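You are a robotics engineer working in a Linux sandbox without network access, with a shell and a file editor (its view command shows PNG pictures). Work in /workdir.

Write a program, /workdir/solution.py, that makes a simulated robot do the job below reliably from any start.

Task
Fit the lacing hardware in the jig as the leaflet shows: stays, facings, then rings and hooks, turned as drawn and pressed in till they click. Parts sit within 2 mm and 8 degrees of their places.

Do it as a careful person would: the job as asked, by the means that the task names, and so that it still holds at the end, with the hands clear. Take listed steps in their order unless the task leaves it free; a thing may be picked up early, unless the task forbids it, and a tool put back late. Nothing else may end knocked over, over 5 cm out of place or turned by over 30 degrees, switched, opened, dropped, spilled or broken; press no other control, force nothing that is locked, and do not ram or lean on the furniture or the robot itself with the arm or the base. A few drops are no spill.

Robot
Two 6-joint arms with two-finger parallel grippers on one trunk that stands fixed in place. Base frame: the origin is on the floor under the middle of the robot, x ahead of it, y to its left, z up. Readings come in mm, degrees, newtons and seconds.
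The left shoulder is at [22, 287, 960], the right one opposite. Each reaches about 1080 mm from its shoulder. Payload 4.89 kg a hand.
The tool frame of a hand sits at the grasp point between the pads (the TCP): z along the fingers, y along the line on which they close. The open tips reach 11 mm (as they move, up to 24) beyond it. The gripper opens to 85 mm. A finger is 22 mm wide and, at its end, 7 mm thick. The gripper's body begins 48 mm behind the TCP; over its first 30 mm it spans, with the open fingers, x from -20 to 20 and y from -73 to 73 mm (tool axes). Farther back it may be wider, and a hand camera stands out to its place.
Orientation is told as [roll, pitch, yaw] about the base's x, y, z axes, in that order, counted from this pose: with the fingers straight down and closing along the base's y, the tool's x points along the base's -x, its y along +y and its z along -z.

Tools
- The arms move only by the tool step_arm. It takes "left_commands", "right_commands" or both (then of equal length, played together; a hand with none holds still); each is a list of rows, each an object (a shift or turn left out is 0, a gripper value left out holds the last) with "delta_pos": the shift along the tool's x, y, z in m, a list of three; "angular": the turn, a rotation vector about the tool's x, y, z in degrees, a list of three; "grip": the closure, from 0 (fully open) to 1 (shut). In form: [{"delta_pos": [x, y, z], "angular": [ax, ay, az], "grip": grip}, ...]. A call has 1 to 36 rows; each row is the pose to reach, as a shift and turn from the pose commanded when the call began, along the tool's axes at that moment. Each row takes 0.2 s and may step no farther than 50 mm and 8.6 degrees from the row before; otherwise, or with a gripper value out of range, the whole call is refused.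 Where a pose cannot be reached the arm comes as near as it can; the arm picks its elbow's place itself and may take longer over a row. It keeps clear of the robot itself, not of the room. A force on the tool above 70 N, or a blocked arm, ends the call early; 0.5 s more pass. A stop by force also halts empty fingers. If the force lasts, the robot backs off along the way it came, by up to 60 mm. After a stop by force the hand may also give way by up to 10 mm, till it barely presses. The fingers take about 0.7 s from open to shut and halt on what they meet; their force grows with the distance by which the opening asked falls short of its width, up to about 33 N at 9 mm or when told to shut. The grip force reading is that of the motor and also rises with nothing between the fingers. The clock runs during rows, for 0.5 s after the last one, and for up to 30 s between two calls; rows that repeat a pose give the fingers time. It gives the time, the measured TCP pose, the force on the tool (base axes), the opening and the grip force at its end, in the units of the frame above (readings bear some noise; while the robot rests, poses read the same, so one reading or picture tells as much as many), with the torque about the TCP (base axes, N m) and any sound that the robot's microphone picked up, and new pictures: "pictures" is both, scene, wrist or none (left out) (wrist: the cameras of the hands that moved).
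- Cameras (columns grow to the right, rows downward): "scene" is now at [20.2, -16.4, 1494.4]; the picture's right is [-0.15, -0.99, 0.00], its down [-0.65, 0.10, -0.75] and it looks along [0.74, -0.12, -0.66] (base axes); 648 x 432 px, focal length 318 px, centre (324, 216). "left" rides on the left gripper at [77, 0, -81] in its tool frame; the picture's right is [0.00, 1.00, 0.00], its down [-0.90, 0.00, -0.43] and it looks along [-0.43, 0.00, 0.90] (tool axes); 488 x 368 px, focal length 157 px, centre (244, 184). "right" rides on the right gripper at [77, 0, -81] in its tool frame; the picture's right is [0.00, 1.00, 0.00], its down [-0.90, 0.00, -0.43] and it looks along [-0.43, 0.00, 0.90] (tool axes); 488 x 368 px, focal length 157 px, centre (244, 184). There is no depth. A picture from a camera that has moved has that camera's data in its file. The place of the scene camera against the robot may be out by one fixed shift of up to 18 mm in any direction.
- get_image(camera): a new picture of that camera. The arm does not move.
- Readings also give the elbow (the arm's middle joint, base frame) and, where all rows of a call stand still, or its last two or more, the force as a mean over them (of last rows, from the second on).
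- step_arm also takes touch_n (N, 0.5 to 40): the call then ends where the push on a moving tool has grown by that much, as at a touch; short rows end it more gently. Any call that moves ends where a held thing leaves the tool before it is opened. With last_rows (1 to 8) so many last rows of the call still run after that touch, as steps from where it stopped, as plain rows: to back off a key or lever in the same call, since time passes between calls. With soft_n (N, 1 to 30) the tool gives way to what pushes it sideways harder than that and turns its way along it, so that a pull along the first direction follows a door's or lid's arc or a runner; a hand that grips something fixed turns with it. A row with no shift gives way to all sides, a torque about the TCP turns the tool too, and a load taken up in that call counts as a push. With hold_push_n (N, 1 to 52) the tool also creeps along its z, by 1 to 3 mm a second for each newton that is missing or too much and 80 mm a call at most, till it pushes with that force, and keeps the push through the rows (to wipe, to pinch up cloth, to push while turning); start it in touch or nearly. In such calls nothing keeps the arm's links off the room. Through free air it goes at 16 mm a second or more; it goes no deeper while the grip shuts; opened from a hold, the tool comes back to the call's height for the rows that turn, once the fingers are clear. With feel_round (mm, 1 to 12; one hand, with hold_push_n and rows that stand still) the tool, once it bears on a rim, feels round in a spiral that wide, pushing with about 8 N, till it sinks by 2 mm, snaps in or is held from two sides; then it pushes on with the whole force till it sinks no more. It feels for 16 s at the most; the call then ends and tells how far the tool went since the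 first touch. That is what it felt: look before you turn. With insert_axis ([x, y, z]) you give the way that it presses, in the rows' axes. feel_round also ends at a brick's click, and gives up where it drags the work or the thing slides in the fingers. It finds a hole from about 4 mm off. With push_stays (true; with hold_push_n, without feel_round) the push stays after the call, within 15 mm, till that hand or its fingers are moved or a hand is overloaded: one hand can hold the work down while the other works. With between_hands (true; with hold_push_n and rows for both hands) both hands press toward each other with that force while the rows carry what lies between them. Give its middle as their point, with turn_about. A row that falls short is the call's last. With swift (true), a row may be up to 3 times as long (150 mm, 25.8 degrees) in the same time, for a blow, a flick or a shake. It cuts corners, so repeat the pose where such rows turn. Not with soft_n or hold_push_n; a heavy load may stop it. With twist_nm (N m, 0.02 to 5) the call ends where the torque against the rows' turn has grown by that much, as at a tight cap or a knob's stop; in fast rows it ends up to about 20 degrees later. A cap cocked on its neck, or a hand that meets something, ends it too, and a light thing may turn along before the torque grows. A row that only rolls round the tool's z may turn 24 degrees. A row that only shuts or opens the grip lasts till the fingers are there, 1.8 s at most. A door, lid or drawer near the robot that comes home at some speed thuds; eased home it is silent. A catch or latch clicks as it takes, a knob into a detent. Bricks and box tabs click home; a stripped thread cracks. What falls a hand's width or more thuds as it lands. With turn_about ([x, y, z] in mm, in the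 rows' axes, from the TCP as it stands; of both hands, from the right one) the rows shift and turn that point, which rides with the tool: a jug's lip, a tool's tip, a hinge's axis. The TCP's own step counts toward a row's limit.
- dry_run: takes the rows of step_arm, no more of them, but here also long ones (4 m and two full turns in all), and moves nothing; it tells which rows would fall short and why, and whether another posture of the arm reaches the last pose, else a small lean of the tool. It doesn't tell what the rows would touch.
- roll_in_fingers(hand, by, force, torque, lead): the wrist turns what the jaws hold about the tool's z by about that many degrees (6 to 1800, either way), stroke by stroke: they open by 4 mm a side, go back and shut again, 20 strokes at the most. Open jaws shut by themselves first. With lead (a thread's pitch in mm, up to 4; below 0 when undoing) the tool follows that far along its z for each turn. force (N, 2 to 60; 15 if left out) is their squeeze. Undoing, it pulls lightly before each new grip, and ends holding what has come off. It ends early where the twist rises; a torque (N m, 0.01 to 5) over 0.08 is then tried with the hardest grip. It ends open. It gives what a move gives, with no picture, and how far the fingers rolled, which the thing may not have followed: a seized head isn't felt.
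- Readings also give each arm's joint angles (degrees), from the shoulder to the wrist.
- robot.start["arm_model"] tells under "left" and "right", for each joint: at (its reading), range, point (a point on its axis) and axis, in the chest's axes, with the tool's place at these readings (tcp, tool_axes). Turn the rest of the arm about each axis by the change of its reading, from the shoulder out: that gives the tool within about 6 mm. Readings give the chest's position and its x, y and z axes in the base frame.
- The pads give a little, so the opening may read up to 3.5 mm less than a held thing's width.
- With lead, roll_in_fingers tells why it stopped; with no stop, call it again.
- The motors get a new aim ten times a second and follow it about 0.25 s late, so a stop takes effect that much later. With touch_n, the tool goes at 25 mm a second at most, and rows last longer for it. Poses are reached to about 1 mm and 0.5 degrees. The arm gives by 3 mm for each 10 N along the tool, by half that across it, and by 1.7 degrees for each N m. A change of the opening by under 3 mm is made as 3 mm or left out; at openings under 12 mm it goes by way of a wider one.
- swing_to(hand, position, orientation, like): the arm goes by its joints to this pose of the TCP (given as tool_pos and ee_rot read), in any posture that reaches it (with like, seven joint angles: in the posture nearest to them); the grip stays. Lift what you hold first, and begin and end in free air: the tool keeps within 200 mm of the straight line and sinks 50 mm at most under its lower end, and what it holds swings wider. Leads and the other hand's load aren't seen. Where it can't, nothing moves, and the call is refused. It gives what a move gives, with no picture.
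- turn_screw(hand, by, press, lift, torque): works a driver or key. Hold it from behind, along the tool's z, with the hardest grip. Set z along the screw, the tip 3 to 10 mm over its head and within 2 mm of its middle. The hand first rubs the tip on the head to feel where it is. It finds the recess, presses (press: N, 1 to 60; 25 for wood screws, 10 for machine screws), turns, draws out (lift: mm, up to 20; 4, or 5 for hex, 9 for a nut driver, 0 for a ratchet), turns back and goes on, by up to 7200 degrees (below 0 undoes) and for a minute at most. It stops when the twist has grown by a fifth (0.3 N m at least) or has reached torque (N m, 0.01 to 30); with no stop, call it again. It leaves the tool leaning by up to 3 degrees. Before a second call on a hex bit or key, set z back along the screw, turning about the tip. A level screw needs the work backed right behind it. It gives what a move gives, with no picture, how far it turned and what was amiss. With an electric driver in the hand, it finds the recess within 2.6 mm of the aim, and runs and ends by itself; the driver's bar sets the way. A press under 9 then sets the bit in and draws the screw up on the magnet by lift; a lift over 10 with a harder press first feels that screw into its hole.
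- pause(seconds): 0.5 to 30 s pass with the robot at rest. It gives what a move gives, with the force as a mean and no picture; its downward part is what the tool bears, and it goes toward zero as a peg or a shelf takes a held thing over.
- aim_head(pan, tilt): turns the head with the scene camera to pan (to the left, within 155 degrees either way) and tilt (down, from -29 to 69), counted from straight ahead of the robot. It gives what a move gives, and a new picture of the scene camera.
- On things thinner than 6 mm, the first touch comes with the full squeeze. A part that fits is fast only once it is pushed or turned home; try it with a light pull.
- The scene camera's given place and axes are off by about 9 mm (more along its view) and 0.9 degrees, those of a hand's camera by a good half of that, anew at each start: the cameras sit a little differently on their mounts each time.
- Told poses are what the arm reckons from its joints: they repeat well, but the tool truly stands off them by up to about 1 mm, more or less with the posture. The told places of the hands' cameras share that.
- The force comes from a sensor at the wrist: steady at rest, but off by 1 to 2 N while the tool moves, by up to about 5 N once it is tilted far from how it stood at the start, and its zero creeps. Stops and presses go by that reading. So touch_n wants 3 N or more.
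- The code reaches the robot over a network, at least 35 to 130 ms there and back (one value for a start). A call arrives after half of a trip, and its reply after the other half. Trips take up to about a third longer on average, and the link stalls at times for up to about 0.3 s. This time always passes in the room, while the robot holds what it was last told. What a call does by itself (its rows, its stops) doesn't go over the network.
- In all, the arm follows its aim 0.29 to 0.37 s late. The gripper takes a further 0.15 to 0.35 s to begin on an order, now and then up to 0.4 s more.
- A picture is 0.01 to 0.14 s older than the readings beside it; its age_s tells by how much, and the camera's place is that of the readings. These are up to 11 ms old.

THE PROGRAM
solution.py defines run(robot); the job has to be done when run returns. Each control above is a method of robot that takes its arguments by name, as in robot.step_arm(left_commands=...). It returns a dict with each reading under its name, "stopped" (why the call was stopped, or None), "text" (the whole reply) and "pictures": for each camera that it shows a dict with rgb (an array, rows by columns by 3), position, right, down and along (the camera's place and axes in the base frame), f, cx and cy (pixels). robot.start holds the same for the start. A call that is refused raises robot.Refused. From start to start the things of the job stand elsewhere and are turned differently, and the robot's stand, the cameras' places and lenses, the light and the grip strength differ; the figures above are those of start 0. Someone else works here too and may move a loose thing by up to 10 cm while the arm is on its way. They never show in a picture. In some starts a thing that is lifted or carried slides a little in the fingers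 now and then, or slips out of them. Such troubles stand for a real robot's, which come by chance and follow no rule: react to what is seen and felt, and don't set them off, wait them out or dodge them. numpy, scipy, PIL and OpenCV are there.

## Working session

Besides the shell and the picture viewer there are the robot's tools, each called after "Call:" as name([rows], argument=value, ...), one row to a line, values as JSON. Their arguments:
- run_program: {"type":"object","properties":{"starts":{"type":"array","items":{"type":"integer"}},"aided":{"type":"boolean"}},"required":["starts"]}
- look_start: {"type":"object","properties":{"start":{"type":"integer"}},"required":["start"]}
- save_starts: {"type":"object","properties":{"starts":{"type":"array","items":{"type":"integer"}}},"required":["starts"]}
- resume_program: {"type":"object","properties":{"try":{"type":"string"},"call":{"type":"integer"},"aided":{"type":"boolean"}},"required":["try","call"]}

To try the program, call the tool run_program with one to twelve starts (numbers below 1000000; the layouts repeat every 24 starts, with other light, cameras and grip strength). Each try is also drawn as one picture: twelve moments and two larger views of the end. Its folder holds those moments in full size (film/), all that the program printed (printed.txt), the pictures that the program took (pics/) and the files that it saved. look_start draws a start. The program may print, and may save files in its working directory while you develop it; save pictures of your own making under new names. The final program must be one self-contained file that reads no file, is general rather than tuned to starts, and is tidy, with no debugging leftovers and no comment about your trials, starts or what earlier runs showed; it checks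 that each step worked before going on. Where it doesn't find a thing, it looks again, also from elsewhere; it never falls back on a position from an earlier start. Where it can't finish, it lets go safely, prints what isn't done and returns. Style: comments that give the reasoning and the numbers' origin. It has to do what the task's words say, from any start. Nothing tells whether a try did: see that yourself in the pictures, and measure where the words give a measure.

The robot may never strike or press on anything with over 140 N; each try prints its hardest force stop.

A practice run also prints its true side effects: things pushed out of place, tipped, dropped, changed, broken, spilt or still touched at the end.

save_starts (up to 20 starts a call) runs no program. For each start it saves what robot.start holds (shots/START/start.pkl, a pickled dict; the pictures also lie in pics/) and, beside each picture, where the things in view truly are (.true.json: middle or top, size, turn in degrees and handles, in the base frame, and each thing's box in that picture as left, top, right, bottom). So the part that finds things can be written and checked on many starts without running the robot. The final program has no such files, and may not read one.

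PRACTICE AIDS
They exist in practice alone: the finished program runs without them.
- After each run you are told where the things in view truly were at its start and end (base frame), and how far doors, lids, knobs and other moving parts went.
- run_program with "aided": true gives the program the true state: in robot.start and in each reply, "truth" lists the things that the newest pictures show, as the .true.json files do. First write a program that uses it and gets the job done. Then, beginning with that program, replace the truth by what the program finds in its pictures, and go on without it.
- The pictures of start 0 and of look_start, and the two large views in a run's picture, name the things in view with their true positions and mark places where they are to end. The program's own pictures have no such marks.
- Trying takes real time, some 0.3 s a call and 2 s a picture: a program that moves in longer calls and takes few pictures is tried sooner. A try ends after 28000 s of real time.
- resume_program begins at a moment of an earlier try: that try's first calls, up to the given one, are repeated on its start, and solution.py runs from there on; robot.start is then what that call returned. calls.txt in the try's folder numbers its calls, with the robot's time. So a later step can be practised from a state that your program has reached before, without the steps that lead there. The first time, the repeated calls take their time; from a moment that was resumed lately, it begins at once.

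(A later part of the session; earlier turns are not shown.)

```bash
cd /workdir; cat src/y_job.py
```

```text
# ------------------------------------------------------------------ the job

WIDE = 50  # the opening between grasps; the gripper makes changes under 3 mm badly, so all go by way of it


class Job:
    def __init__(self, robot):
        self.robot, self.reply, self.clicked = robot, robot.start, False
        self.left, self.right = self.hands = Hand(self, "left"), Hand(self, "right")
        self.busy = None
        self.solids = np.concatenate([SOLIDS, KEEP_OUT])
        self.strips = [Strip(kind, side) for kind in STRIPS for side in (-1, 1)]
        # Loops and back walls face the middle of the jig. The leaflet's order: rings, black, silver.
        self.seats = [Part(shape, shift(jig_holes(side, FACING_TOP)[k]) @ turn(Z * 90 * side))
                      for k, shape in enumerate(ROW) for side in (1, -1)]
        self.laid, self.fitted, self.loose = [], [], []
        self.failures, self.blanks, self.surveys = [], [], 0
        self.source = self.load = None  # where the held thing was taken from, and its points in the tool frame
        self.unsure = False  # whether something has gone amiss since the board was last looked at
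        self.steps, self.chance = 0, np.random.default_rng(0)  # steps spent on the present seat

    def whim(self, count=None):
        """Random costs. They grow with the steps that a seat takes, so that no vain plan is repeated for ever."""
        return self.chance.random(count) * min(6 * max(self.steps - 4, 0), 60)

    # ---- arms and cameras

    def make_way_for(self, hand):
        """Only one arm is over the board at a time."""
        if self.busy not in (None, hand):
            self.park(self.busy)
        self.busy = hand

    def park(self, hand):
        hand.travel(inv(hand.board) @ rigid(DOWN[:3, :3], (430, 480 * hand.mirror[1], 1120)))
        self.busy = None

    def find_board(self):
        guess = shift((750, 0, 760))  # the middle of the search: ahead, at bench height
        picture = self.reply["pictures"]["scene"]
        for pan in (0, -25, 25, None):
            camera = rigid(np.stack([picture[k] for k in ("right", "down", "along")], 1), picture["position"])
            score, found = match_board(View(picture, inv(guess) @ camera), 400, range(-30, 31, 5))
            if score > .42:
                for hand in self.hands:
                    hand.board = guess @ found
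                return
            if pan is not None:
                self.reply = self.robot.aim_head(pan=pan, tilt=45)
                picture = self.reply["pictures"]["scene"]
        raise Trouble("the work board is not in sight")

    def prepare(self):
        self.find_board()
        self.park(self.left)
        self.right.calibrate(np.array([0, -150, TRAY_TOP + 5]))
        self.left.board = self.right.board
        self.left.calibrate(np.array([0, 0, JIG_FLOOR + 2]))
        for hand in self.hands:
            hand.opening = WIDE

    def handy(self, point):
        """Both hands, the better one for a point first. The one at work stays as long as it reaches well."""
        def stretch(hand):
            far = norm((carry(hand.board, point) - SHOULDER * hand.mirror)[:2])
            return far if hand is not self.busy or far > 900 else 0

        return sorted(self.hands, key=stretch)

    def look_down(self, target, distance, points=None):
        target = np.array(target, float)
        offers = [(*hand.overhead(target, distance, target[None] if points is None else points), hand)
                  for hand in self.hands]
        _, pose, hand = min(offers, key=lambda offer: offer[0] + 12 * (offer[2] is not self.busy))
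        if pose is None:
            raise Trouble("no camera can get above a place")
        return hand.look(pose)

    def sweep(self, xs, ys, distance):
        """Pictures from above a grid of places, row by row and to and fro."""
        views = []
        for row, y in enumerate(ys):
            for x in xs[::1 if row % 2 else -1]:
                try:
                    views.append(self.look_down((x, y, 30), distance))
                except Trouble as trouble:
                    print(f"no picture at {x:.0f}, {y:.0f}: {trouble}")
        return views

    def look_round(self):
        """After a mishap: follows the board, which is loose on the bench, and looks for stray parts on and near it.

        Gives the move from the old board frame to the new.
        """
        tops = [max([JIG_FLOOR] + [strip.seat[2, 3] for strip in self.laid if strip.side == side]) for side in (-1, 1)]
        holes = np.vstack([TRAY_HOLES, jig_holes(-1, tops[0]), jig_holes(1, tops[1])])
        doubt = np.array([.001, .001, 3, 10, 10, .001])
        views = self.sweep((-50, 50), (40, -90, -220), 125)
        move, count = fit_holes(views, rigid(), holes, doubt, 8)
        if count < 16:
            move = match_board(self.look_down((0, -100, 30), 250), 120, range(-15, 16, 3))[1]
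            move, count = fit_holes(views, move, holes, doubt, 8)
        if count < 12 or norm(carry(move, holes) - holes, axis=1).max() < .8:  # less is the arms' own error
            move = rigid()
        for hand in self.hands:
            hand.board = hand.board @ move
        for thing in views + [part for part in self.loose if surface(part.middle) < BOARD_TOP]:
            thing.pose = inv(move) @ thing.pose
        self.spot(views, 10)
        self.unsure = False
        return inv(move)

    # ---- finding rings and hooks

    @property
    def parts(self):
        return self.loose + self.fitted

    def others(self, part):
        return [other for other in self.parts if other is not part]

    def forget(self, part):
        self.loose = [other for other in self.loose if norm(other.middle - part.middle) > 7]

    def add(self, part):
        """Takes a part into the record, in place of any that was thought to lie there."""
        self.forget(part)
        self.loose.append(part)

    def spot(self, views, tries):
        """Adds the parts that views show and that we do not know yet; gives the spots left in doubt."""
        holes = np.vstack([HOLES] + [carry(strip.pose, strip.holes) for strip in self.strips])
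        spots, busy = busy_map(views, holes)
        # Lettering and rails make the jig and the rack busy too, and parts seldom get there.
        busy *= np.where((abs(spots[..., 0]) < 72) & (spots[..., 1] > -115) | (spots[..., 1] > 150), .6, 1)
        busy *= box_gap(spots, KEEP_OUT) > -8
        # A silver hook hardly shows against the tray, but it hides the hole that it stands in.
        seen = [find_holes(view, TRAY_HOLES, 2)[0] for view in views]
        for k, hole in enumerate(TRAY_HOLES):
            looks = [k in found for view, found in zip(views, seen) if clarity(view, hole) > .5]
            if looks and np.mean(looks) < .5:
                busy[norm(spots[..., :2] - hole[:2], axis=-1) < 2] += .4
        for blank in self.blanks:
            busy *= np.where(norm(spots - blank, axis=-1) < 10, .6, 1)

        def pass_over(part):
            busy[cKDTree(part.points[:, :2]).query(spots[..., :2], distance_upper_bound=7)[0] < 7] = 0

        for part in self.parts:
            pass_over(part)
        doubtful = []
        while len(self.parts) < len(self.seats) and busy.max() > .15 and len(doubtful) < tries:
            point = spots.reshape(-1, 3)[busy.argmax()]
            chosen = best_views(views, point, 3)
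            part = recognise(chosen, point, self.parts, 11, 4)[0] if len(chosen) > 1 else None
            if part and all(norm(part.middle - other.middle) > 7 for other in self.parts):
                self.add(part)
                pass_over(part)
            else:
                part = None
                doubtful.append(point)
            busy[norm(spots - point, axis=-1) < (4 if part else 12)] = 0
        return doubtful

    def survey(self):
        """Looks the bench over for loose parts, each time from other places, and closely where in doubt."""
        if self.surveys % 2:
            views = self.sweep((-110, -30, 60, 150), (320, 200, 70, -70, -200, -330, -450), 120)
        else:
            views = self.sweep((-95, -20, 55, 125), (135, 0, -134, -268, -390), 120)
        self.surveys += 1
        self.loose = []
        for point in self.spot(views, 25)[:3 * self.surveys + 3]:
            if len(self.parts) < len(self.seats) and all(norm(point - part.middle) > 12 for part in self.parts):
                if self.inspect(point) is None:
                    self.blanks.append(point)

    def revisit(self, part):
        """Looks closely at a known part before it is handled; it may have rolled or been moved."""
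        self.forget(part)
        count = len(self.loose)
        part = self.inspect(part.middle)
        self.unsure |= len(self.loose) == count
        return part

    def inspect(self, point):
        """Close pictures of a spot till one pose of a part leads clearly; gives the part there, or None."""
        views, part = [], None
        while len(views) < (5 if part else 3):
            for hand in self.handy(point):
                try:
                    views.append(hand.look_at(point, 65, views))
                    break
                except Trouble as trouble:
                    print(f"no close picture: {trouble}")
            else:
                break
            if len(views) > 1:
                part, lead = recognise(views, point, self.parts, 10, 8)
                if part and norm(part.middle - point) < 7 and lead > 1.15:
                    break
                point = part.middle if part else point
        if part is None or any(norm(part.middle - other.middle) < 7 for other in self.fitted):
            self.spot(views, 4)
            return None
        self.add(part)
        return part

    # ---- handling

    def choose(self, planner, thing, *details):
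        """The hand with the best plan, and that plan; the other hand is asked only if the first one's is poor."""
        offers = []
        for hand in self.handy(thing.pose[:3, 3]):
            way = planner(hand, thing, self.others(thing), *details)
            if way is not None:
                offers.append((way.cost + 10 * (hand is not self.busy), hand, way))
                if way.cost < 45:
                    break
        return min(offers, key=first) if offers else (np.inf, None, None)

    def take(self, hand, way, thing, least):
        """Goes in along the fingers, shuts them and lifts; the width between them must be at least so much."""
        ready = way.tool @ shift(-20 * Z)
        hand.opening = way.opening
        hand.travel(shift(10 * Z) @ ready)
        hand.move(ready, stride=5, rest=1)
        hand.creep(way.tool)
        if hand.gap_to(way.tool) > 2.5:
            raise Trouble("the fingers met something on their way in")
        width = hand.grip(0)
        if not least < width < way.width + 3:
            raise Trouble(f"the fingers shut on {width:.1f} mm, not {way.width:.1f}")
        self.source, self.load = hand.pose, carry(inv(way.tool), thing.points[::8])
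        hand.move(shift(13 * Z) @ hand.pose, stride=5)

    def let_go(self, hand, by=7):
        """Opens a little, draws back along the fingers, and opens wide only when clear."""
        self.source = None
        hand.grip(max(hand.read("width") + by, 14))
        hand.move(hand.pose @ shift(-22 * Z), stride=6)
        hand.opening = WIDE

    def attempt(self, hand, way, action, *details):
        """Does a thing with a planned grasp. If that fails, what is still held goes back where it came from."""
        try:
            action(hand, way, *details)
        except Trouble as trouble:
            print(f"trying again: {trouble}")
            self.failures.append(way.tool)
            self.unsure = True
            try:
                if self.source is not None and hand.read("width") > 2 and not self.clicked:
                    hand.travel(shift(12 * Z) @ self.source, self.load)
                    hand.creep(self.source)
            finally:
                self.let_go(hand)

    def back_off(self, trouble):
        print(f"trying again: {trouble}")
        self.unsure = True
        if self.busy:
            with contextlib.suppress(Trouble):
                self.busy.move(shift(15 * Z) @ self.busy.pose @ shift(-20 * Z), stride=10)
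            self.busy.opening = WIDE

    # ---- stays and facings

    def find_strip(self, strip):
        """Finds a strip where it was last, or else anywhere on the bench."""
        for last_try in (False, True):
            views = [self.look_down(carry(strip.pose, np.array([7 * strip.side, y, 0])), 135, strip.points[::12])
                     for y in (45, -45)]
            level = shift(strip.pose[:3, 3]) @ turn(Z * bearing(strip.pose[:3, 0]))
            guesses = (shift(np.array([-9, 0, 9])[:, None, None] * Z) @ level
                       @ turn(np.arange(-18, 19, 3)[:, None] * Z)).reshape(-1, 4, 4)
            pose = max((strip.search(view, guesses, 40, 1.5) for view in views), key=first)[1]
            for doubt in ((2, 2, 1, 2, 2, 4), (1, 1.5, .5, 1, 1, 1.5)):
                score, pose = strip.settle(views, pose, doubt)
            if score > .75 and strip.has_colour(views[0], pose):
                strip.rest(pose)
                return
            if not last_try:
                guesses = (shift(np.array([6, 18, 30])[:, None, None] * Z)
                           @ turn(np.arange(0, 360, 3)[:, None] * Z)).reshape(-1, 4, 4)
                strip.pose = max((strip.search(view, shift(view.eye * (1, 1, 0)) @ guesses, 130, 2.5)
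                                  for view in self.sweep((-50, 90), (300, 150, 0, -150), 230)), key=first)[1]
        raise Trouble(f"the {strip.name} is not to be found")

    def held_pose(self, hand, strip, held, reach):
        """How a strip lies in the hand, which it may have slid in."""
        view = hand.look()
        pose = strip.search(view, view.tool @ held @ turn(np.arange(-4, 5, 2)[:, None] * Z), reach, 1.25)[1]
        score, pose = strip.settle([view], pose, (.4, .1, 1, 1, 1, .5))
        if score < .75:
            raise Trouble(f"the {strip.name} does not lie in the fingers as it should")
        return inv(view.tool) @ pose

    def carry_strip(self, hand, way, strip, sway):
        self.take(hand, way, strip, way.width - 3.5)
        held = self.held_pose(hand, strip, inv(way.tool) @ strip.pose, 20)
        over = JIG_RIM + strip.thick - strip.seat[2, 3] + .8  # from there it just clears the rims
        try:
            hand.travel(shift(Z * (over + 12)) @ way.pose @ inv(held), self.load)
            hand.move(shift(Z * (over + 3)) @ way.pose @ inv(held), stride=4, rest=1)
            held = self.held_pose(hand, strip, held, 12)
            goal = way.pose @ inv(held)
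            hand.creep(shift(Z * over) @ goal)
        except Trouble:
            strip.pose = shift(-15 * Z) @ hand.pose @ held  # should it have fallen, it lies about here
            raise
        # The pocket leaves 0.5 mm of play, about the arm's own error. So the strip sways on its
        # way down, each end at its own beat, and falls in where it passes over the pocket.
        rows = np.arange(1, 31)
        toe, collar, along = (sway * np.sin(2 * np.pi * rows / beat) * np.clip((30 - rows) / 5, 0, 1)
                              for beat in (5, 6, 7))
        lowest = max(surface(goal[:3, 3]) + SKIM - lowest_finger(goal, way.width), 0)
        steps = np.stack([0 * rows, 0 * rows, np.degrees((1.3 * collar - toe) / 180), (toe + 1.3 * collar) / 2, along,
                          np.interp(rows, (0, 15), (over, lowest))], 1)
        strip.pose = way.pose
        hand.play(list(way.pose @ twist(steps) @ inv(held)), touch_n=8)
        self.let_go(hand, 9)

    def lay(self, strip):
        for attempt in range(12):
            try:
                self.find_strip(strip)
                if attempt and not strip.seated():
                    strip.pose = self.look_round() @ strip.pose
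                if strip.seated():
                    self.laid.append(strip)
                    return
                _, hand, way = self.choose(plan_strip, strip)
                if way is None:
                    raise Trouble(f"no hand can take the {strip.name}")
                self.attempt(hand, way, self.carry_strip, strip, min(.9 + .2 * attempt, 1.6))
            except Trouble as trouble:
                self.back_off(trouble)
        raise Trouble(f"the {strip.name} does not go into its pocket")

    # ---- rings and hooks

    def carry_part(self, hand, way, part, least, over):
        """Takes a part and brings it to a height over its goal. Meanwhile it is off the record."""
        self.take(hand, way, part, least)
        self.forget(part)
        hand.travel(shift(Z * over) @ way.goal, self.load, rest=2)

    def shift_part(self, hand, way, part):
        """Takes a part to the tray, and sets its pin in a hole or lays it down. Any hold is good enough for that."""
        self.carry_part(hand, way, part, 3, max(way.sink, 0) + 9)
        hand.creep(way.goal, touch=3)
        self.add(Part(part.shape, way.pose))
        self.let_go(hand)

    def fit_part(self, hand, way, part, seat):
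        self.carry_part(hand, way, part, way.width - 3.5, PIN + 7)
        hand.creep(shift(Z) @ way.goal)
        # The click takes about 15 N. Should the pin bear on the leather, the hand first feels for the hole.
        if hand.measured[2, 3] < way.goal[2, 3] + 3:
            hand.press(22, rows=4)
        if not self.clicked:
            hand.press(26, feel_round=4)
        if not self.clicked and hand.measured[2, 3] > way.goal[2, 3] + 4:
            raise Trouble("the pin did not find its hole")
        self.add(Part(part.shape, seat.pose))
        self.let_go(hand, 5)

    def press(self, part, force):
        """Presses a part that stands in a hole with the shut fingertips: a ring on its dome, a hook on its tongue."""
        top = (0, -4.5, 4.7) if part.shape is RING else (0, 0, part.shape.high[2])
        spin, pitch = grid((0, 180), (0, -10, 10, -20, 20)).T
        tools = part.pose @ shift(top) @ turn(spin[:, None] * Z) @ turn(pitch[:, None] * Y) @ DOWN
        tools = tools @ shift(-Z * tip_reach(0) + 8 * np.sign(pitch)[:, None] * X)  # on the lower corner
        _, hand, tool = min(((abs(lean) + 99 * ~hand.reaches(tool) + hand.effort(tool) / 9, hand, tool)
                             for hand in self.hands for lean, tool in zip(pitch, tools)), key=first)
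        self.failures.append(shift(part.middle - 23 * Z))
        hand.travel(shift(Z * 20) @ tool)
        hand.grip(0)
        hand.creep(shift(-Z * 2) @ tool)
        hand.press(force, rows=8)
        hand.move(shift(Z * 25) @ tool, stride=5)
        hand.opening = WIDE

    def push(self, hand, way):
        hand.travel(shift(Z * 25) @ way.tool)
        hand.grip(0)
        hand.creep(way.tool, touch=3)
        hand.creep(shift(way.goal[:3, 3] - way.tool[:3, 3]) @ hand.pose, touch=8)
        hand.move(shift(Z * 25) @ hand.pose, stride=5)
        hand.opening = WIDE

    def troubles(self, part):
        """How many grasps have failed about where a part lies."""
        return sum(norm(carry(tool, 23 * Z) - part.middle) < 16 for tool in self.failures)

    def best_move(self, part, costs):
        room = box_gap(TRAY_HOLES, [other.box for other in self.others(part)])
        costs = costs + np.where(room > 10, 150 / np.maximum(room, 1), np.inf)[:, None]
        best = self.choose(plan_move, part, [0, 1], costs)
        return best if best[0] < 65 else min(best, self.choose(plan_move, part, [2], costs), key=first)

    def improve(self, part, costs):
        """One step to get a part standing in the tray."""
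        if part.askew() and self.troubles(part) % 2 == 0:
            return self.press(part.askew(), 5)
        cost, hand, way = self.best_move(part, costs)
        if cost > 150:  # it is hemmed in: a neighbour may be easier to take away
            for other in [other for other in self.loose if 0 < norm(other.middle - part.middle) < 38]:
                other = self.revisit(other)
                offer = self.best_move(other, costs) if other else [np.inf]
                if offer[0] < cost:
                    (cost, hand, way), part = offer, other
                    break
        if way is not None and self.troubles(part) % 4 < 3:
            return self.attempt(hand, way, self.shift_part, part)
        _, hand, way = self.choose(plan_push, part)
        self.failures.append(shift(part.middle - 23 * Z))
        if way is not None:
            self.attempt(hand, way, self.push)
            self.failures.append(way.tool)

    def advance(self, part, seat, costs):
        """One step with a part toward a seat for its kind."""
        seated = part.hole(seat.pose[None, :3, 3]) is not None
        if seated and norm(turn_of(inv(seat.pose) @ part.pose)) < 6:
            self.press(seat, 30)
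            self.clicked |= self.troubles(seat) > 2  # pressed thrice with twice the click's force, it is home
            return
        if seated or part.hole() is not None:
            _, hand, way = self.choose(plan_fitting, part, seat.pose)
            if way is not None and way.lean < costs.min() + 12 + self.whim():
                return self.attempt(hand, way, self.fit_part, part, seat)
        self.improve(part, costs)

    def next_part(self, seat):
        """What lies in the jig must go first. What is on the tray is next, which keeps the tray free."""
        parts = [part for part in self.loose if part.shape is seat.shape or on_jig(part)]
        return min(parts, default=None, key=lambda part: (
            2 * self.troubles(part) - 20 * on_jig(part) - 3 * (part.middle[2] > TRAY_TOP - 3)
            + angle(part.pose[:3, 2], Z) / 180))

    def fill(self, seat):
        costs, surveys, self.clicked = stand_costs(self.hands, seat.pose), self.surveys, False
        for self.steps in range(60):
            try:
                if self.unsure:
                    self.look_round()
                part = self.next_part(seat)
                if part is None and self.surveys > surveys + 2:
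                    break
                if part is None:
                    self.survey()
                elif (part := self.revisit(part)) and part.shape is seat.shape:
                    self.advance(part, seat, costs)
                elif part and on_jig(part):
                    self.improve(part, costs)
            except Trouble as trouble:
                self.back_off(trouble)
            if self.clicked:
                self.forget(seat)
                self.fitted.append(seat)
                return
        raise Trouble(f"no {seat.shape.name} could be found and fitted")

    def work(self):
        self.prepare()
        self.survey()
        for strip in self.strips:
            self.lay(strip)
        self.solids = np.concatenate([self.solids, [(strip.points.min(0) - 5 * Z, strip.points.max(0))
                                                    for strip in self.laid]])
        for seat in self.seats:
            self.fill(seat)
```

```bash
cd /workdir; cat src/c_parts.py src/d_find.py src/d_strip.py
```

```text
# ------------------------------------------------------------------ rings and hooks
# Part frame: origin where the pin leaves the plate, z up when fitted, y toward the loop
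# or the hook's back wall. The shapes were fitted to close pictures of the parts.

PIN = 9


def lump(half_width, y0, y1, z0, z1, radii, x=0):
    """Surface points and normals of a box with edges rounded by radii along x, y, z."""
    low, high, radii = np.array([x - half_width, y0, z0]), np.array([x + half_width, y1, z1]), np.array(radii)
    points = np.stack(np.meshgrid(*(np.linspace(a, b, int((b - a) / .25) + 2) for a, b in zip(low, high))), -1)
    points = points[((points == low) | (points == high)).any(-1)]
    core = np.clip(points, low + radii, high - radii)
    out = unit((points - core) / radii)
    return np.hstack([core + radii * out, unit(out / radii)])


def plate(half_width, nose, back):
    return [lump(half_width, nose, back, 0, 2.4, (4, 4, .2)), lump(half_width, nose + 4, back, 0, 2.4, (.4, .4, .4)),
            lump(1.6, -1.6, 1.6, -PIN, 0, (1.6, 1.6, 4)), lump(1.6, -1.6, 1.6, -5, .5, (1.6, 1.6, .2))]


def hook(half_width, tongue, top):
    return plate(half_width, -8.1, 8.4) + [
        lump(tongue, 6, 8.4, 1, top, (.6, .6, .6)),  # back wall
        lump(tongue, -5, 8.4, top - 2.4, top, (.6, .6, .6)),  # tongue
        lump(2.9, -6.3, -.5, 1.2, 3.6, (2.9, 2.9, 1.2))]  # dome


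def ring():
    bow = [(x, y, y) for x, y, _ in heading(np.linspace(0, 180, 36)) * 7.5 + 12.35 * Y]
    return plate(5.7, -7.3, 8.9) + [
        lump(5.5, 4, 10.3, 1, 7.4, (2, 2, 2)),  # barrel
        lump(4.7, -6.4, 3, 0, 4.7, (4.7, 4.7, 2.35))] + [  # dome, then the loop's wire
        lump(1, a - 1, b + 1, 3.1, 5.1, (1, 1, 1), x) for x, a, b in bow + [(-7.5, 8, 12.35), (7.5, 8, 12.35)]]


def strokes(image, spread, floor):
    """An image's edges as complex numbers of twice their angle, so that light on dark
    counts like dark on light. Their strength is taken against that of the edges nearby."""
    slope = cv2.Sobel(image, -1, 1, 0, scale=1 / 8) + 1j * cv2.Sobel(image, -1, 0, 1, scale=1 / 8)
    twice = (slope ** 2).sum(2)
    strength = np.sqrt(abs(twice))
    return twice / (strength + 1e-6) / (cv2.GaussianBlur(strength, (0, 0), spread) + floor)


def pairs(field):
    return np.stack([field.real, field.imag], -1).astype(np.float32)


def yellow(rgb):
    return (rgb[..., 1] - rgb[..., 2]) / (rgb[..., 1] + 5)


def facing(along):
    """Frames whose z runs along the given directions."""
    right = unit(np.cross(along, (.01, .02, 1)))
    return np.stack([right, np.cross(unit(along), right), unit(along)], -1)


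class Patch:
    """A piece of a view, redrawn on the x-y plane of a frame, and its edges."""

    CELL, HALF = .5, 80  # mm a pixel, and pixels from the middle to the border

    def __init__(self, view, frame, neighbours=(), half=(HALF, HALF), cell=CELL):
        self.camera, self.cell, half = rigid(frame[:3, :3], view.eye), cell, np.array(half, int)
        origin = carry(inv(self.camera), frame[:3, 3])
        self.distance, self.centre = origin[2], half - origin[:2] / cell
        points = carry(frame, plane(*(np.arange(-n, n + 1) * cell for n in half), 0).swapaxes(0, 1))
        self.rgb = cv2.remap(view.rgb.astype(np.float32), view.pixels(points).astype(np.float32), None,
                             cv2.INTER_CUBIC, borderMode=cv2.BORDER_REPLICATE).clip(0, 255)
        light = np.log(cv2.GaussianBlur(self.rgb, (0, 0), .6) + 12)
        grey = light.mean(2, keepdims=True)
        # Colour weighs three times: shadows have none, so it tells a part from its shadow.
        edges = strokes(np.dstack([grey, 1.5 * (light - grey)]), 3, .03)
        taken = np.zeros(edges.shape, np.uint8)  # edges that a known neighbour accounts for
        for other in neighbours:
            u, v = np.rint(self.pixels(carry(other.pose, other.shape.points))).clip(0, 2 * half).astype(int).T
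            taken[v, u] = 1
        self.edges = pairs(edges * view.shows(points, 1, anywhere=True) * (1 - cv2.dilate(taken, None)))

    def pixels(self, points):
        local = (points - self.camera[:3, 3]) @ self.camera[:3, :3]
        return self.centre + local[..., :2] / local[..., 2:] * self.distance / self.cell


def close_up(view, point, neighbours=()):
    """What a camera aimed straight at a point would see round it."""
    return Patch(view, rigid(facing(point - view.eye), point), neighbours)


class Shape:
    """A kind of part: its surface, and its outlines from all sides."""

    SIDES, SPINS = 300, 30  # both about 12 degrees apart

    def __init__(self, name, lumps, sure, grips):
        self.name, self.sure, self.grips, cloud = name, sure, grips, np.vstack(lumps)
        cloud = cloud[np.unique(np.rint(cloud[:, :3] / .25), axis=0, return_index=True)[1]]
        self.points, self.normals = cloud[:, :3].astype(np.float32), cloud[:, 3:].astype(np.float32)
        self.low, self.high = self.points.min(0), self.points.max(0)
        self.sparse = self.points[np.unique(np.rint(self.points / 1.3), axis=0, return_index=True)[1]]
        self.middle = (self.low + self.high) / 2
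        self.half = int(norm(self.points - self.middle, axis=1).max()) + 2
        k = np.arange(self.SIDES) + .5  # a Fibonacci spiral spreads the sides evenly
        up = 1 - 2 * k / self.SIDES
        self.sides = facing(heading(137.508 * k) * np.sqrt(1 - up ** 2)[:, None] + up[:, None] * Z)
        self.outlines = None

    def draw(self, seen, distance):
        """Edges and depths of the part at a pose in a camera's frame, and where that drawing is centred."""
        # Each point fills its whole cell, which would fatten the part by 0.2 mm all round.
        points, normals = carry(seen, self.points - .2 * self.normals), self.normals @ seen[:3, :3].T
        order = np.flatnonzero(dot(points, normals) < .2 * distance)
        order = order[np.argsort(-points[order, 2])]
        points, middle, half = points[order], carry(seen, self.middle), 2 * self.half + 4
        corner = np.rint(middle[:2] / middle[2] * distance / Patch.CELL) - half
        u, v = (np.rint(points[:, :2] / points[:, 2:] * distance / Patch.CELL) - corner).clip(0, 2 * half).astype(int).T
        image = np.zeros((2 * half + 1, 2 * half + 1, 4), np.float32)
        image[v, u] = np.c_[normals[order], points[:, 2]]
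        solid = image[..., 3:] > 0
        depth = np.where(solid, image[..., 3:], middle[2] + 25).astype(np.float32)
        soft = cv2.GaussianBlur(np.dstack([.5 * image[..., :3], solid, depth / 25]).astype(np.float32), (0, 0), .8)
        return strokes(soft, 3, .12), cv2.erode(depth, np.ones((5, 5))), corner, solid[..., 0]

    def edges(self, pose, patch, count=300):
        """Points of the part that make edges in a patch, and the strokes that they should meet there."""
        seen = inv(patch.camera) @ pose
        field, depth, corner, _ = self.draw(seen, patch.distance)
        v, u = np.nonzero(abs(field) > .55)
        v, u = v[::len(v) // count + 1], u[::len(u) // count + 1]
        rays = np.c_[(np.c_[u, v] + corner) * Patch.CELL / patch.distance, np.ones(len(u))]
        weight = np.sqrt((abs(field) > .55).sum()) / len(u)
        return carry(inv(seen), rays * depth[v, u][:, None]), pairs(field[v, u]) * weight

    def tint(self, pose, patches):
        """How yellow the part is at a pose."""
        inside = carry(pose, self.sparse * .85)
        return np.mean([np.median(yellow(lookup(patch.rgb, patch.pixels(inside)))) for patch in patches])

    def coarse(self, field):
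        return cv2.GaussianBlur(field, (0, 0), 1.4)[::2, ::2]

    def guesses(self, patches, point, reach, count):
        """Poses within reach (mm) of a point whose outlines best meet the edges in all patches."""
        if self.outlines is None:
            drawn = [self.draw(shift(Z * 80) @ rigid(side.T) @ shift(-self.middle), 80)[0] for side in self.sides]
            self.outlines = unit(np.array([self.coarse(pairs(field))[2:-2, 2:-2].ravel() for field in drawn]))
        spins = np.arange(self.SPINS) * 360 / self.SPINS
        turns = (turn(spins[:, None] * Z)[:, None, :3, :3] @ self.sides.swapaxes(1, 2)).reshape(-1, 3, 3)
        steps = np.arange(-reach, reach + .1, 1.25)
        places = point + grid(steps, steps, steps)
        places = places[norm(places - point, axis=1) <= reach]
        tables, size, half = [], 2 * self.half + 1, self.half + reach
        for patch in patches:
            # Spin the picture instead of the outlines; one product then tries all sides at all shifts.
            table = np.empty((self.SPINS, self.SIDES, (2 * reach + 1) ** 2), np.float32)
            for k, spin in enumerate(spins):
                warp = cv2.getRotationMatrix2D((Patch.HALF,) * 2, spin, 1)
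                warp[:, 2] += 2 * half - Patch.HALF
                field = self.coarse(cv2.warpAffine(patch.edges, warp, (4 * half + 1,) * 2))
                field = pairs((field @ (1, 1j)) * np.exp(-2j * np.radians(spin)))
                windows = np.lib.stride_tricks.sliding_window_view(field, (size, size, 2))
                table[k] = self.outlines @ windows.reshape(-1, size * size * 2).T
            seen = patch.camera[:3, :3].T @ turns
            side = cKDTree(self.sides[:, :, 2]).query(seen[:, 2])[1]
            rest = seen @ self.sides[side]
            spin = np.rint(np.arctan2(rest[:, 1, 0], rest[:, 0, 0]) / 2 / np.pi * self.SPINS).astype(int) % self.SPINS
            spot = (patch.pixels(places) - Patch.HALF) @ (1, 1j) * Patch.CELL * np.exp(-1j * np.radians(spins))[:, None]
            u, v = np.moveaxis(np.rint(pairs(spot)).clip(-reach, reach).astype(int) + reach, -1, 0)
            tables.append((table[spin, side], spin, v * (2 * reach + 1) + u))
        hopeful = np.argsort(-sum(table.max(1) for table, _, _ in tables))[:1200]
        scores = sum(np.take_along_axis(table[hopeful], spot[spin[hopeful]], 1) for table, spin, spot in tables)
        poses = (rigid(turns[hopeful], places[scores.argmax(1)]) @ shift(-self.middle))[np.argsort(-scores.max(1))]
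        kept = []
        while len(poses) and len(kept) < count:
            kept.append(poses[0])
            poses = poses[norm(turn_of(inv(poses[0]) @ poses), axis=1) > 24]
        return kept

    def settle(self, patches, pose, shares, doubt=(4, 4, 4, .7, .7, .7)):
        """Moves a pose to where its edges meet the pictures' best; gives the score and the pose."""
        for share in shares:
            edges = [self.edges(pose, patch) for patch in patches]
            pose = climb(lambda poses: agreement(patches, edges, poses), pose, self.middle, share * np.array(doubt))
        return agreement(patches, [self.edges(pose, patch) for patch in patches], pose[None])[0], pose


def agreement(patches, edges, poses):
    return np.mean([(lookup(patch.edges, patch.pixels(carry(poses, points))) * wanted).sum((1, 2))
                    for patch, (points, wanted) in zip(patches, edges)], 0)


def climb(score, pose, middle, doubt, rounds=6, tries=60):
    """Seeks the best pose nearby: tries some at random, and draws the next ones like the best fifth."""
    chance, mean = np.random.default_rng(0), np.zeros(6)
    for _ in range(rounds):
        steps = chance.normal(size=(tries // 2, 6)) * doubt
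        steps = mean + np.vstack([steps, -steps])
        best = steps[np.argsort(-score(pose @ shift(middle) @ twist(steps) @ shift(-middle)))[:tries // 5]]
        doubt = .3 * doubt + .7 * np.sqrt(((best - mean) ** 2).mean(0))
        mean = best.mean(0)
    return pose @ shift(middle) @ twist(mean) @ shift(-middle)


# With each shape: the score that lies between those of real parts and of other busy spots,
# and its two sure grips, lengthwise and across: the axis, and the points that the pads touch.
RING = Shape("ring", ring(), 19, [(Y, [(0, -7.6, 1.2), (0, 21.1, 4.1)]), (X, [(-8.7, 10.5, 4.1), (8.7, 10.5, 4.1)])])
BLACK = Shape("black hook", hook(6.8, 4.7, 11.7), 17,
              [(Y, [(0, -8.3, 1.2), (0, 8.5, 1.2)]), (X, [(-7, 0, 1.2), (7, 4, 1.2)])])
SILVER = Shape("silver hook", hook(5.7, 3.3, 9.8), 13,
               [(Y, [(0, -8.3, 1.2), (0, 8.5, 1.2)]), (X, [(-6, 0, 1.2), (6, 4, 1.2)])])
# The leaflet: from TOE on, four rings, the black locking hook and three silver speed hooks.
ROW = [RING] * 4 + [BLACK] + [SILVER] * 3


class Part:
    def __init__(self, shape, pose):
        self.shape, self.pose = shape, pose

    @property
    def middle(self):
        return carry(self.pose, self.shape.middle)

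    @property
    def points(self):
        return carry(self.pose, self.shape.sparse)

    @property
    def box(self):
        return np.array([self.points.min(0), self.points.max(0)])

    def hole(self, holes=TRAY_HOLES):
        """The hole that the part stands in, if any."""
        apart = norm(holes - self.pose[:3, 3], axis=1)
        return holes[apart.argmin()] if apart.min() < 2.5 and angle(self.pose[:3, 2], Z) < 12 else None

    def askew(self):
        """If the part is stuck aslant in a hole of the tray: the same part, upright."""
        apart = norm(TRAY_HOLES - carry(self.pose, -4 * Z), axis=1)
        if apart.min() < 3.5 and 10 < angle(self.pose[:3, 2], Z) < 35:
            return Part(self.shape, shift(TRAY_HOLES[apart.argmin()]) @ turn(Z * bearing(self.pose[:3, 0])))
        return None

    def rests(self):
        """A real part lies neither deep in a fixture nor high in the air, but its pin may be in a hole."""
        pin = carry(self.pose, -6 * Z)
        in_hole = norm((HOLES - pin)[:, :2], axis=1).min() < 3.5
        return -2.5 < box_gap(self.points[self.shape.sparse[:, 2] > (0 if in_hole else -PIN)], SOLIDS).min() < 8


HOLES = np.vstack([TRAY_HOLES] + [jig_holes(side, JIG_FLOOR) for side in (-1, 1)])


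def surface(points):
    """The height of the fixtures under each point."""
    inside = ((points[..., None, :2] > SOLIDS[:, 0, :2]) & (points[..., None, :2] < SOLIDS[:, 1, :2])).all(-1)
    return (inside * SOLIDS[:, 1, 2]).max(-1)


def clarity(view, points, border=6):
    """From 0 to 1, how well a view shows points: from near by, and from above."""
    sight = view.eye - points
    return (view.shows(points, border) * np.clip((58 - angle(sight, Z)) / 25, 0, 1)
            * np.clip((260 - norm(sight, axis=-1)) / 140, 0, 1))


def busy_map(views, holes):
    """Spots over the bench, and how much the views show edges of mixed directions there.

    The fixtures' edges are straight and shadows are soft, so this singles out small parts.
    """
    spots = plane(np.arange(-140, 200, 2.), np.arange(-500, 370, 2.), 0)
    spots[..., 2] = surface(spots) + 6
    total, weight = 0, 1e-3
    for view in views:
        light = np.log(cv2.GaussianBlur(view.rgb.astype(np.float32), (0, 0), .7) + 12)
        twice = ((cv2.Sobel(light, -1, 1, 0) + 1j * cv2.Sobel(light, -1, 0, 1)) ** 2).mean(2)
        edges = pairs(twice / (abs(twice) + .16))
        for hole in holes[find_holes(view, holes, 2)[0]]:
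            rim = view.pixels(hole + HOLE_RIM * heading(np.arange(0, 360, 30)))
            cv2.fillConvexPoly(edges, np.rint(rim).astype(np.int32), 0)
        busy = cv2.GaussianBlur(norm(edges, axis=2), (0, 0), 5) - norm(cv2.GaussianBlur(edges, (0, 0), 5), axis=2)
        clear = clarity(view, spots)
        total, weight = total + clear * view.sample(spots, busy), weight + clear
    return spots, total / weight * (weight > .15)


def best_views(views, point, count):
    """The clearest views of a point, from different sides."""
    worth, chosen = np.array([clarity(view, point, 15) for view in views]), []
    while len(chosen) < count and worth.max() > .05:
        chosen.append(views[worth.argmax()])
        worth *= [min(angle(view.eye - point, chosen[-1].eye - point) / 35, 1) for view in views]
    return chosen


def recognise(views, point, others, reach, count):
    """The part near a point, if there is one, and its score's lead over other turns of it."""
    neighbours = [other for other in others if norm(other.middle - point) < 50]
    patches = [close_up(view, point, neighbours) for view in views]
    # Brass reads about 0.6 on this scale, wood 0.3 to 0.45, steel and the bench 0.
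    brass = np.mean([(yellow(patch.rgb[55:-55, 55:-55]) > .5).mean() for patch in patches]) > .03
    for shapes in [[RING]] * int(brass) + [[SILVER, BLACK]]:
        found = []
        for shape in shapes:
            fits = [shape.settle(patches, pose, [1.5]) for pose in shape.guesses(patches, point, reach, count)]
            fits = [shape.settle(patches, pose, [1, .5]) for _, pose in sorted(fits, key=first)[count // 2:]]
            fits = [(score, pose) for score, pose in fits if Part(shape, pose).rests()]
            if fits:
                score, pose = max(fits, key=first)
                rivals = [rival for rival, other in fits if norm(turn_of(inv(pose) @ other)) > 30]
                tint = shape.tint(pose, patches)
                if score > shape.sure and (tint > .35 if shape is RING else tint < .18):
                    # The larger shape has more edges to score with, so it must win by a tenth.
                    found.append((score / (1.1 if shape is BLACK else 1), score / max(rivals + [1]), Part(shape, pose)))
        if found:
            _, lead, part = max(found, key=first)
            hole = part.hole()
            if hole is not None:  # the hole leaves nothing open but the part's turn and a little play
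                upright = shift(hole) @ turn(Z * bearing(part.pose[:3, 0]))
                part.pose = part.shape.settle(patches, upright, [1, .5], (0, 0, 2, .2, .2, 0))[1]
            return part, lead
    return None, 0


# ------------------------------------------------------------------ stays and facings
# Strip frame: origin on the top face, amid the holes, on the line of the first four.

class Strip:
    def __init__(self, kind, side):
        self.kind, self.side, self.thick = kind, side, STRIPS[kind]["thick"]
        self.name = f"{'near' if side < 0 else 'far'} {kind}"
        self.pose = shift((side * STRIPS[kind]["rack_x"], RACK_Y, RACK_TOP + self.thick))
        # The first strip's place on the rack is free for all, and within reach of both arms.
        self.relay = shift((-STRIPS["stay"]["rack_x"], RACK_Y, RACK_TOP + self.thick))
        self.seat = shift((side * ROW_X, 0, STRIPS[kind]["seat"] + self.thick))
        self.holes = row_holes(side)
        corners = np.c_[STRIP_OUTLINE * (side, 1), np.zeros(len(STRIP_OUTLINE))]
        sides = np.roll(corners, -1, 0) - corners
        outline = [(corner + way * share, np.cross(Z, unit(way))) for corner, way in zip(corners, sides)
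                   for share in np.arange(1, norm(way), 2) / norm(way)]
        rims = [(hole + 2.1 * way, way) for hole in self.holes for way in heading(np.arange(0, 360, 20))]
        self.rim, normals = np.array(outline + rims).swapaxes(0, 1)
        self.strokes = pairs((normals @ (1, 1j, 0)) ** 2) / len(normals)

    @property
    def points(self):
        return carry(self.pose, self.rim)

    def edges_at(self, y):
        """The strip's two long edges at a place along it."""
        outer, inner = STRIP_OUTLINE[8:1:-1], STRIP_OUTLINE[11:]
        return np.array([(self.side * np.interp(y, edge[:, 1], edge[:, 0]), y, 0) for edge in (inner, outer)])

    def search(self, view, guesses, reach, cell):
        """The best match of outline and holes within reach (mm) of any of the guessed poses."""
        half = np.rint(np.array([40, 110]) / cell).astype(int)
        drawn = np.zeros((*(2 * half[::-1] + 1), 2), np.float32)
        u, v = (np.rint(self.rim[:, :2] / cell).astype(int) + half).T
        np.add.at(drawn, (v, u), self.strokes)
        drawn, margin, found = cv2.GaussianBlur(drawn, (0, 0), .7), int(reach / cell), []
        for guess in guesses:
            patch = Patch(view, guess, half=half + margin, cell=cell)
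            fit = cv2.matchTemplate(patch.edges, drawn, cv2.TM_CCORR)
            v, u = np.unravel_index(fit.argmax(), fit.shape)
            pose = guess @ shift(cell * np.array([u - margin, v - margin, 0]))
            found.append((fit.max() * self.has_colour(view, pose), pose))
        return max(found, key=first)

    def has_colour(self, view, pose):
        """Red over green is about 0.35 on leather, 0.2 on wood and under 0.1 on a stay."""
        points = carry(pose, self.holes + (self.side * 7, 0, 0))
        red, green, _ = np.median(view.sample(points), 0) + 1
        return 1 - green / red > .24 if self.kind == "facing" else 1 - green / red < .14

    def settle(self, views, pose, doubt):
        """Moves a pose within its doubt to where the edges meet best; gives the score and the pose."""
        for cell, share in ((1.5, 1), (1, .5), (.5, .25), (.5, .12)):
            patches = [Patch(view, pose, half=(55 / cell, 125 / cell), cell=cell) for view in views]
            edges = [(self.rim, self.strokes)] * len(views)
            pose = climb(lambda poses: agreement(patches, edges, poses), pose, np.zeros(3), share * np.array(doubt))
        shown = np.mean([view.shows(carry(pose, self.rim), anywhere=True) for view in views])
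        return agreement(patches, edges, pose[None])[0] / max(shown, .4), pose

    def rest(self, pose):
        """Takes a seen pose. Its height is only good to 1 mm, so on the rack the rack's own is better."""
        rack = RACK_TOP + self.thick
        if abs(carry(pose, self.holes)[:, 2] - rack).max() < 2.2:
            pose = shift((*pose[:2, 3], rack)) @ turn(Z * bearing(pose[:3, 0]))
        self.pose = pose

    def seated(self):
        """An end that rides on the jig's rim is seen 0.6 mm higher still, as all heights are."""
        miss, rim = self.miss(), JIG_RIM + self.thick - self.seat[2, 3]
        return abs(miss[:, :2]).max() < 1.3 and miss[:, 2].max() < .6 + rim / 2

    def miss(self):
        """How far the end holes lie from their places in the jig."""
        return carry(self.pose, self.holes[[0, -1]]) - carry(self.seat, self.holes[[0, -1]])
```

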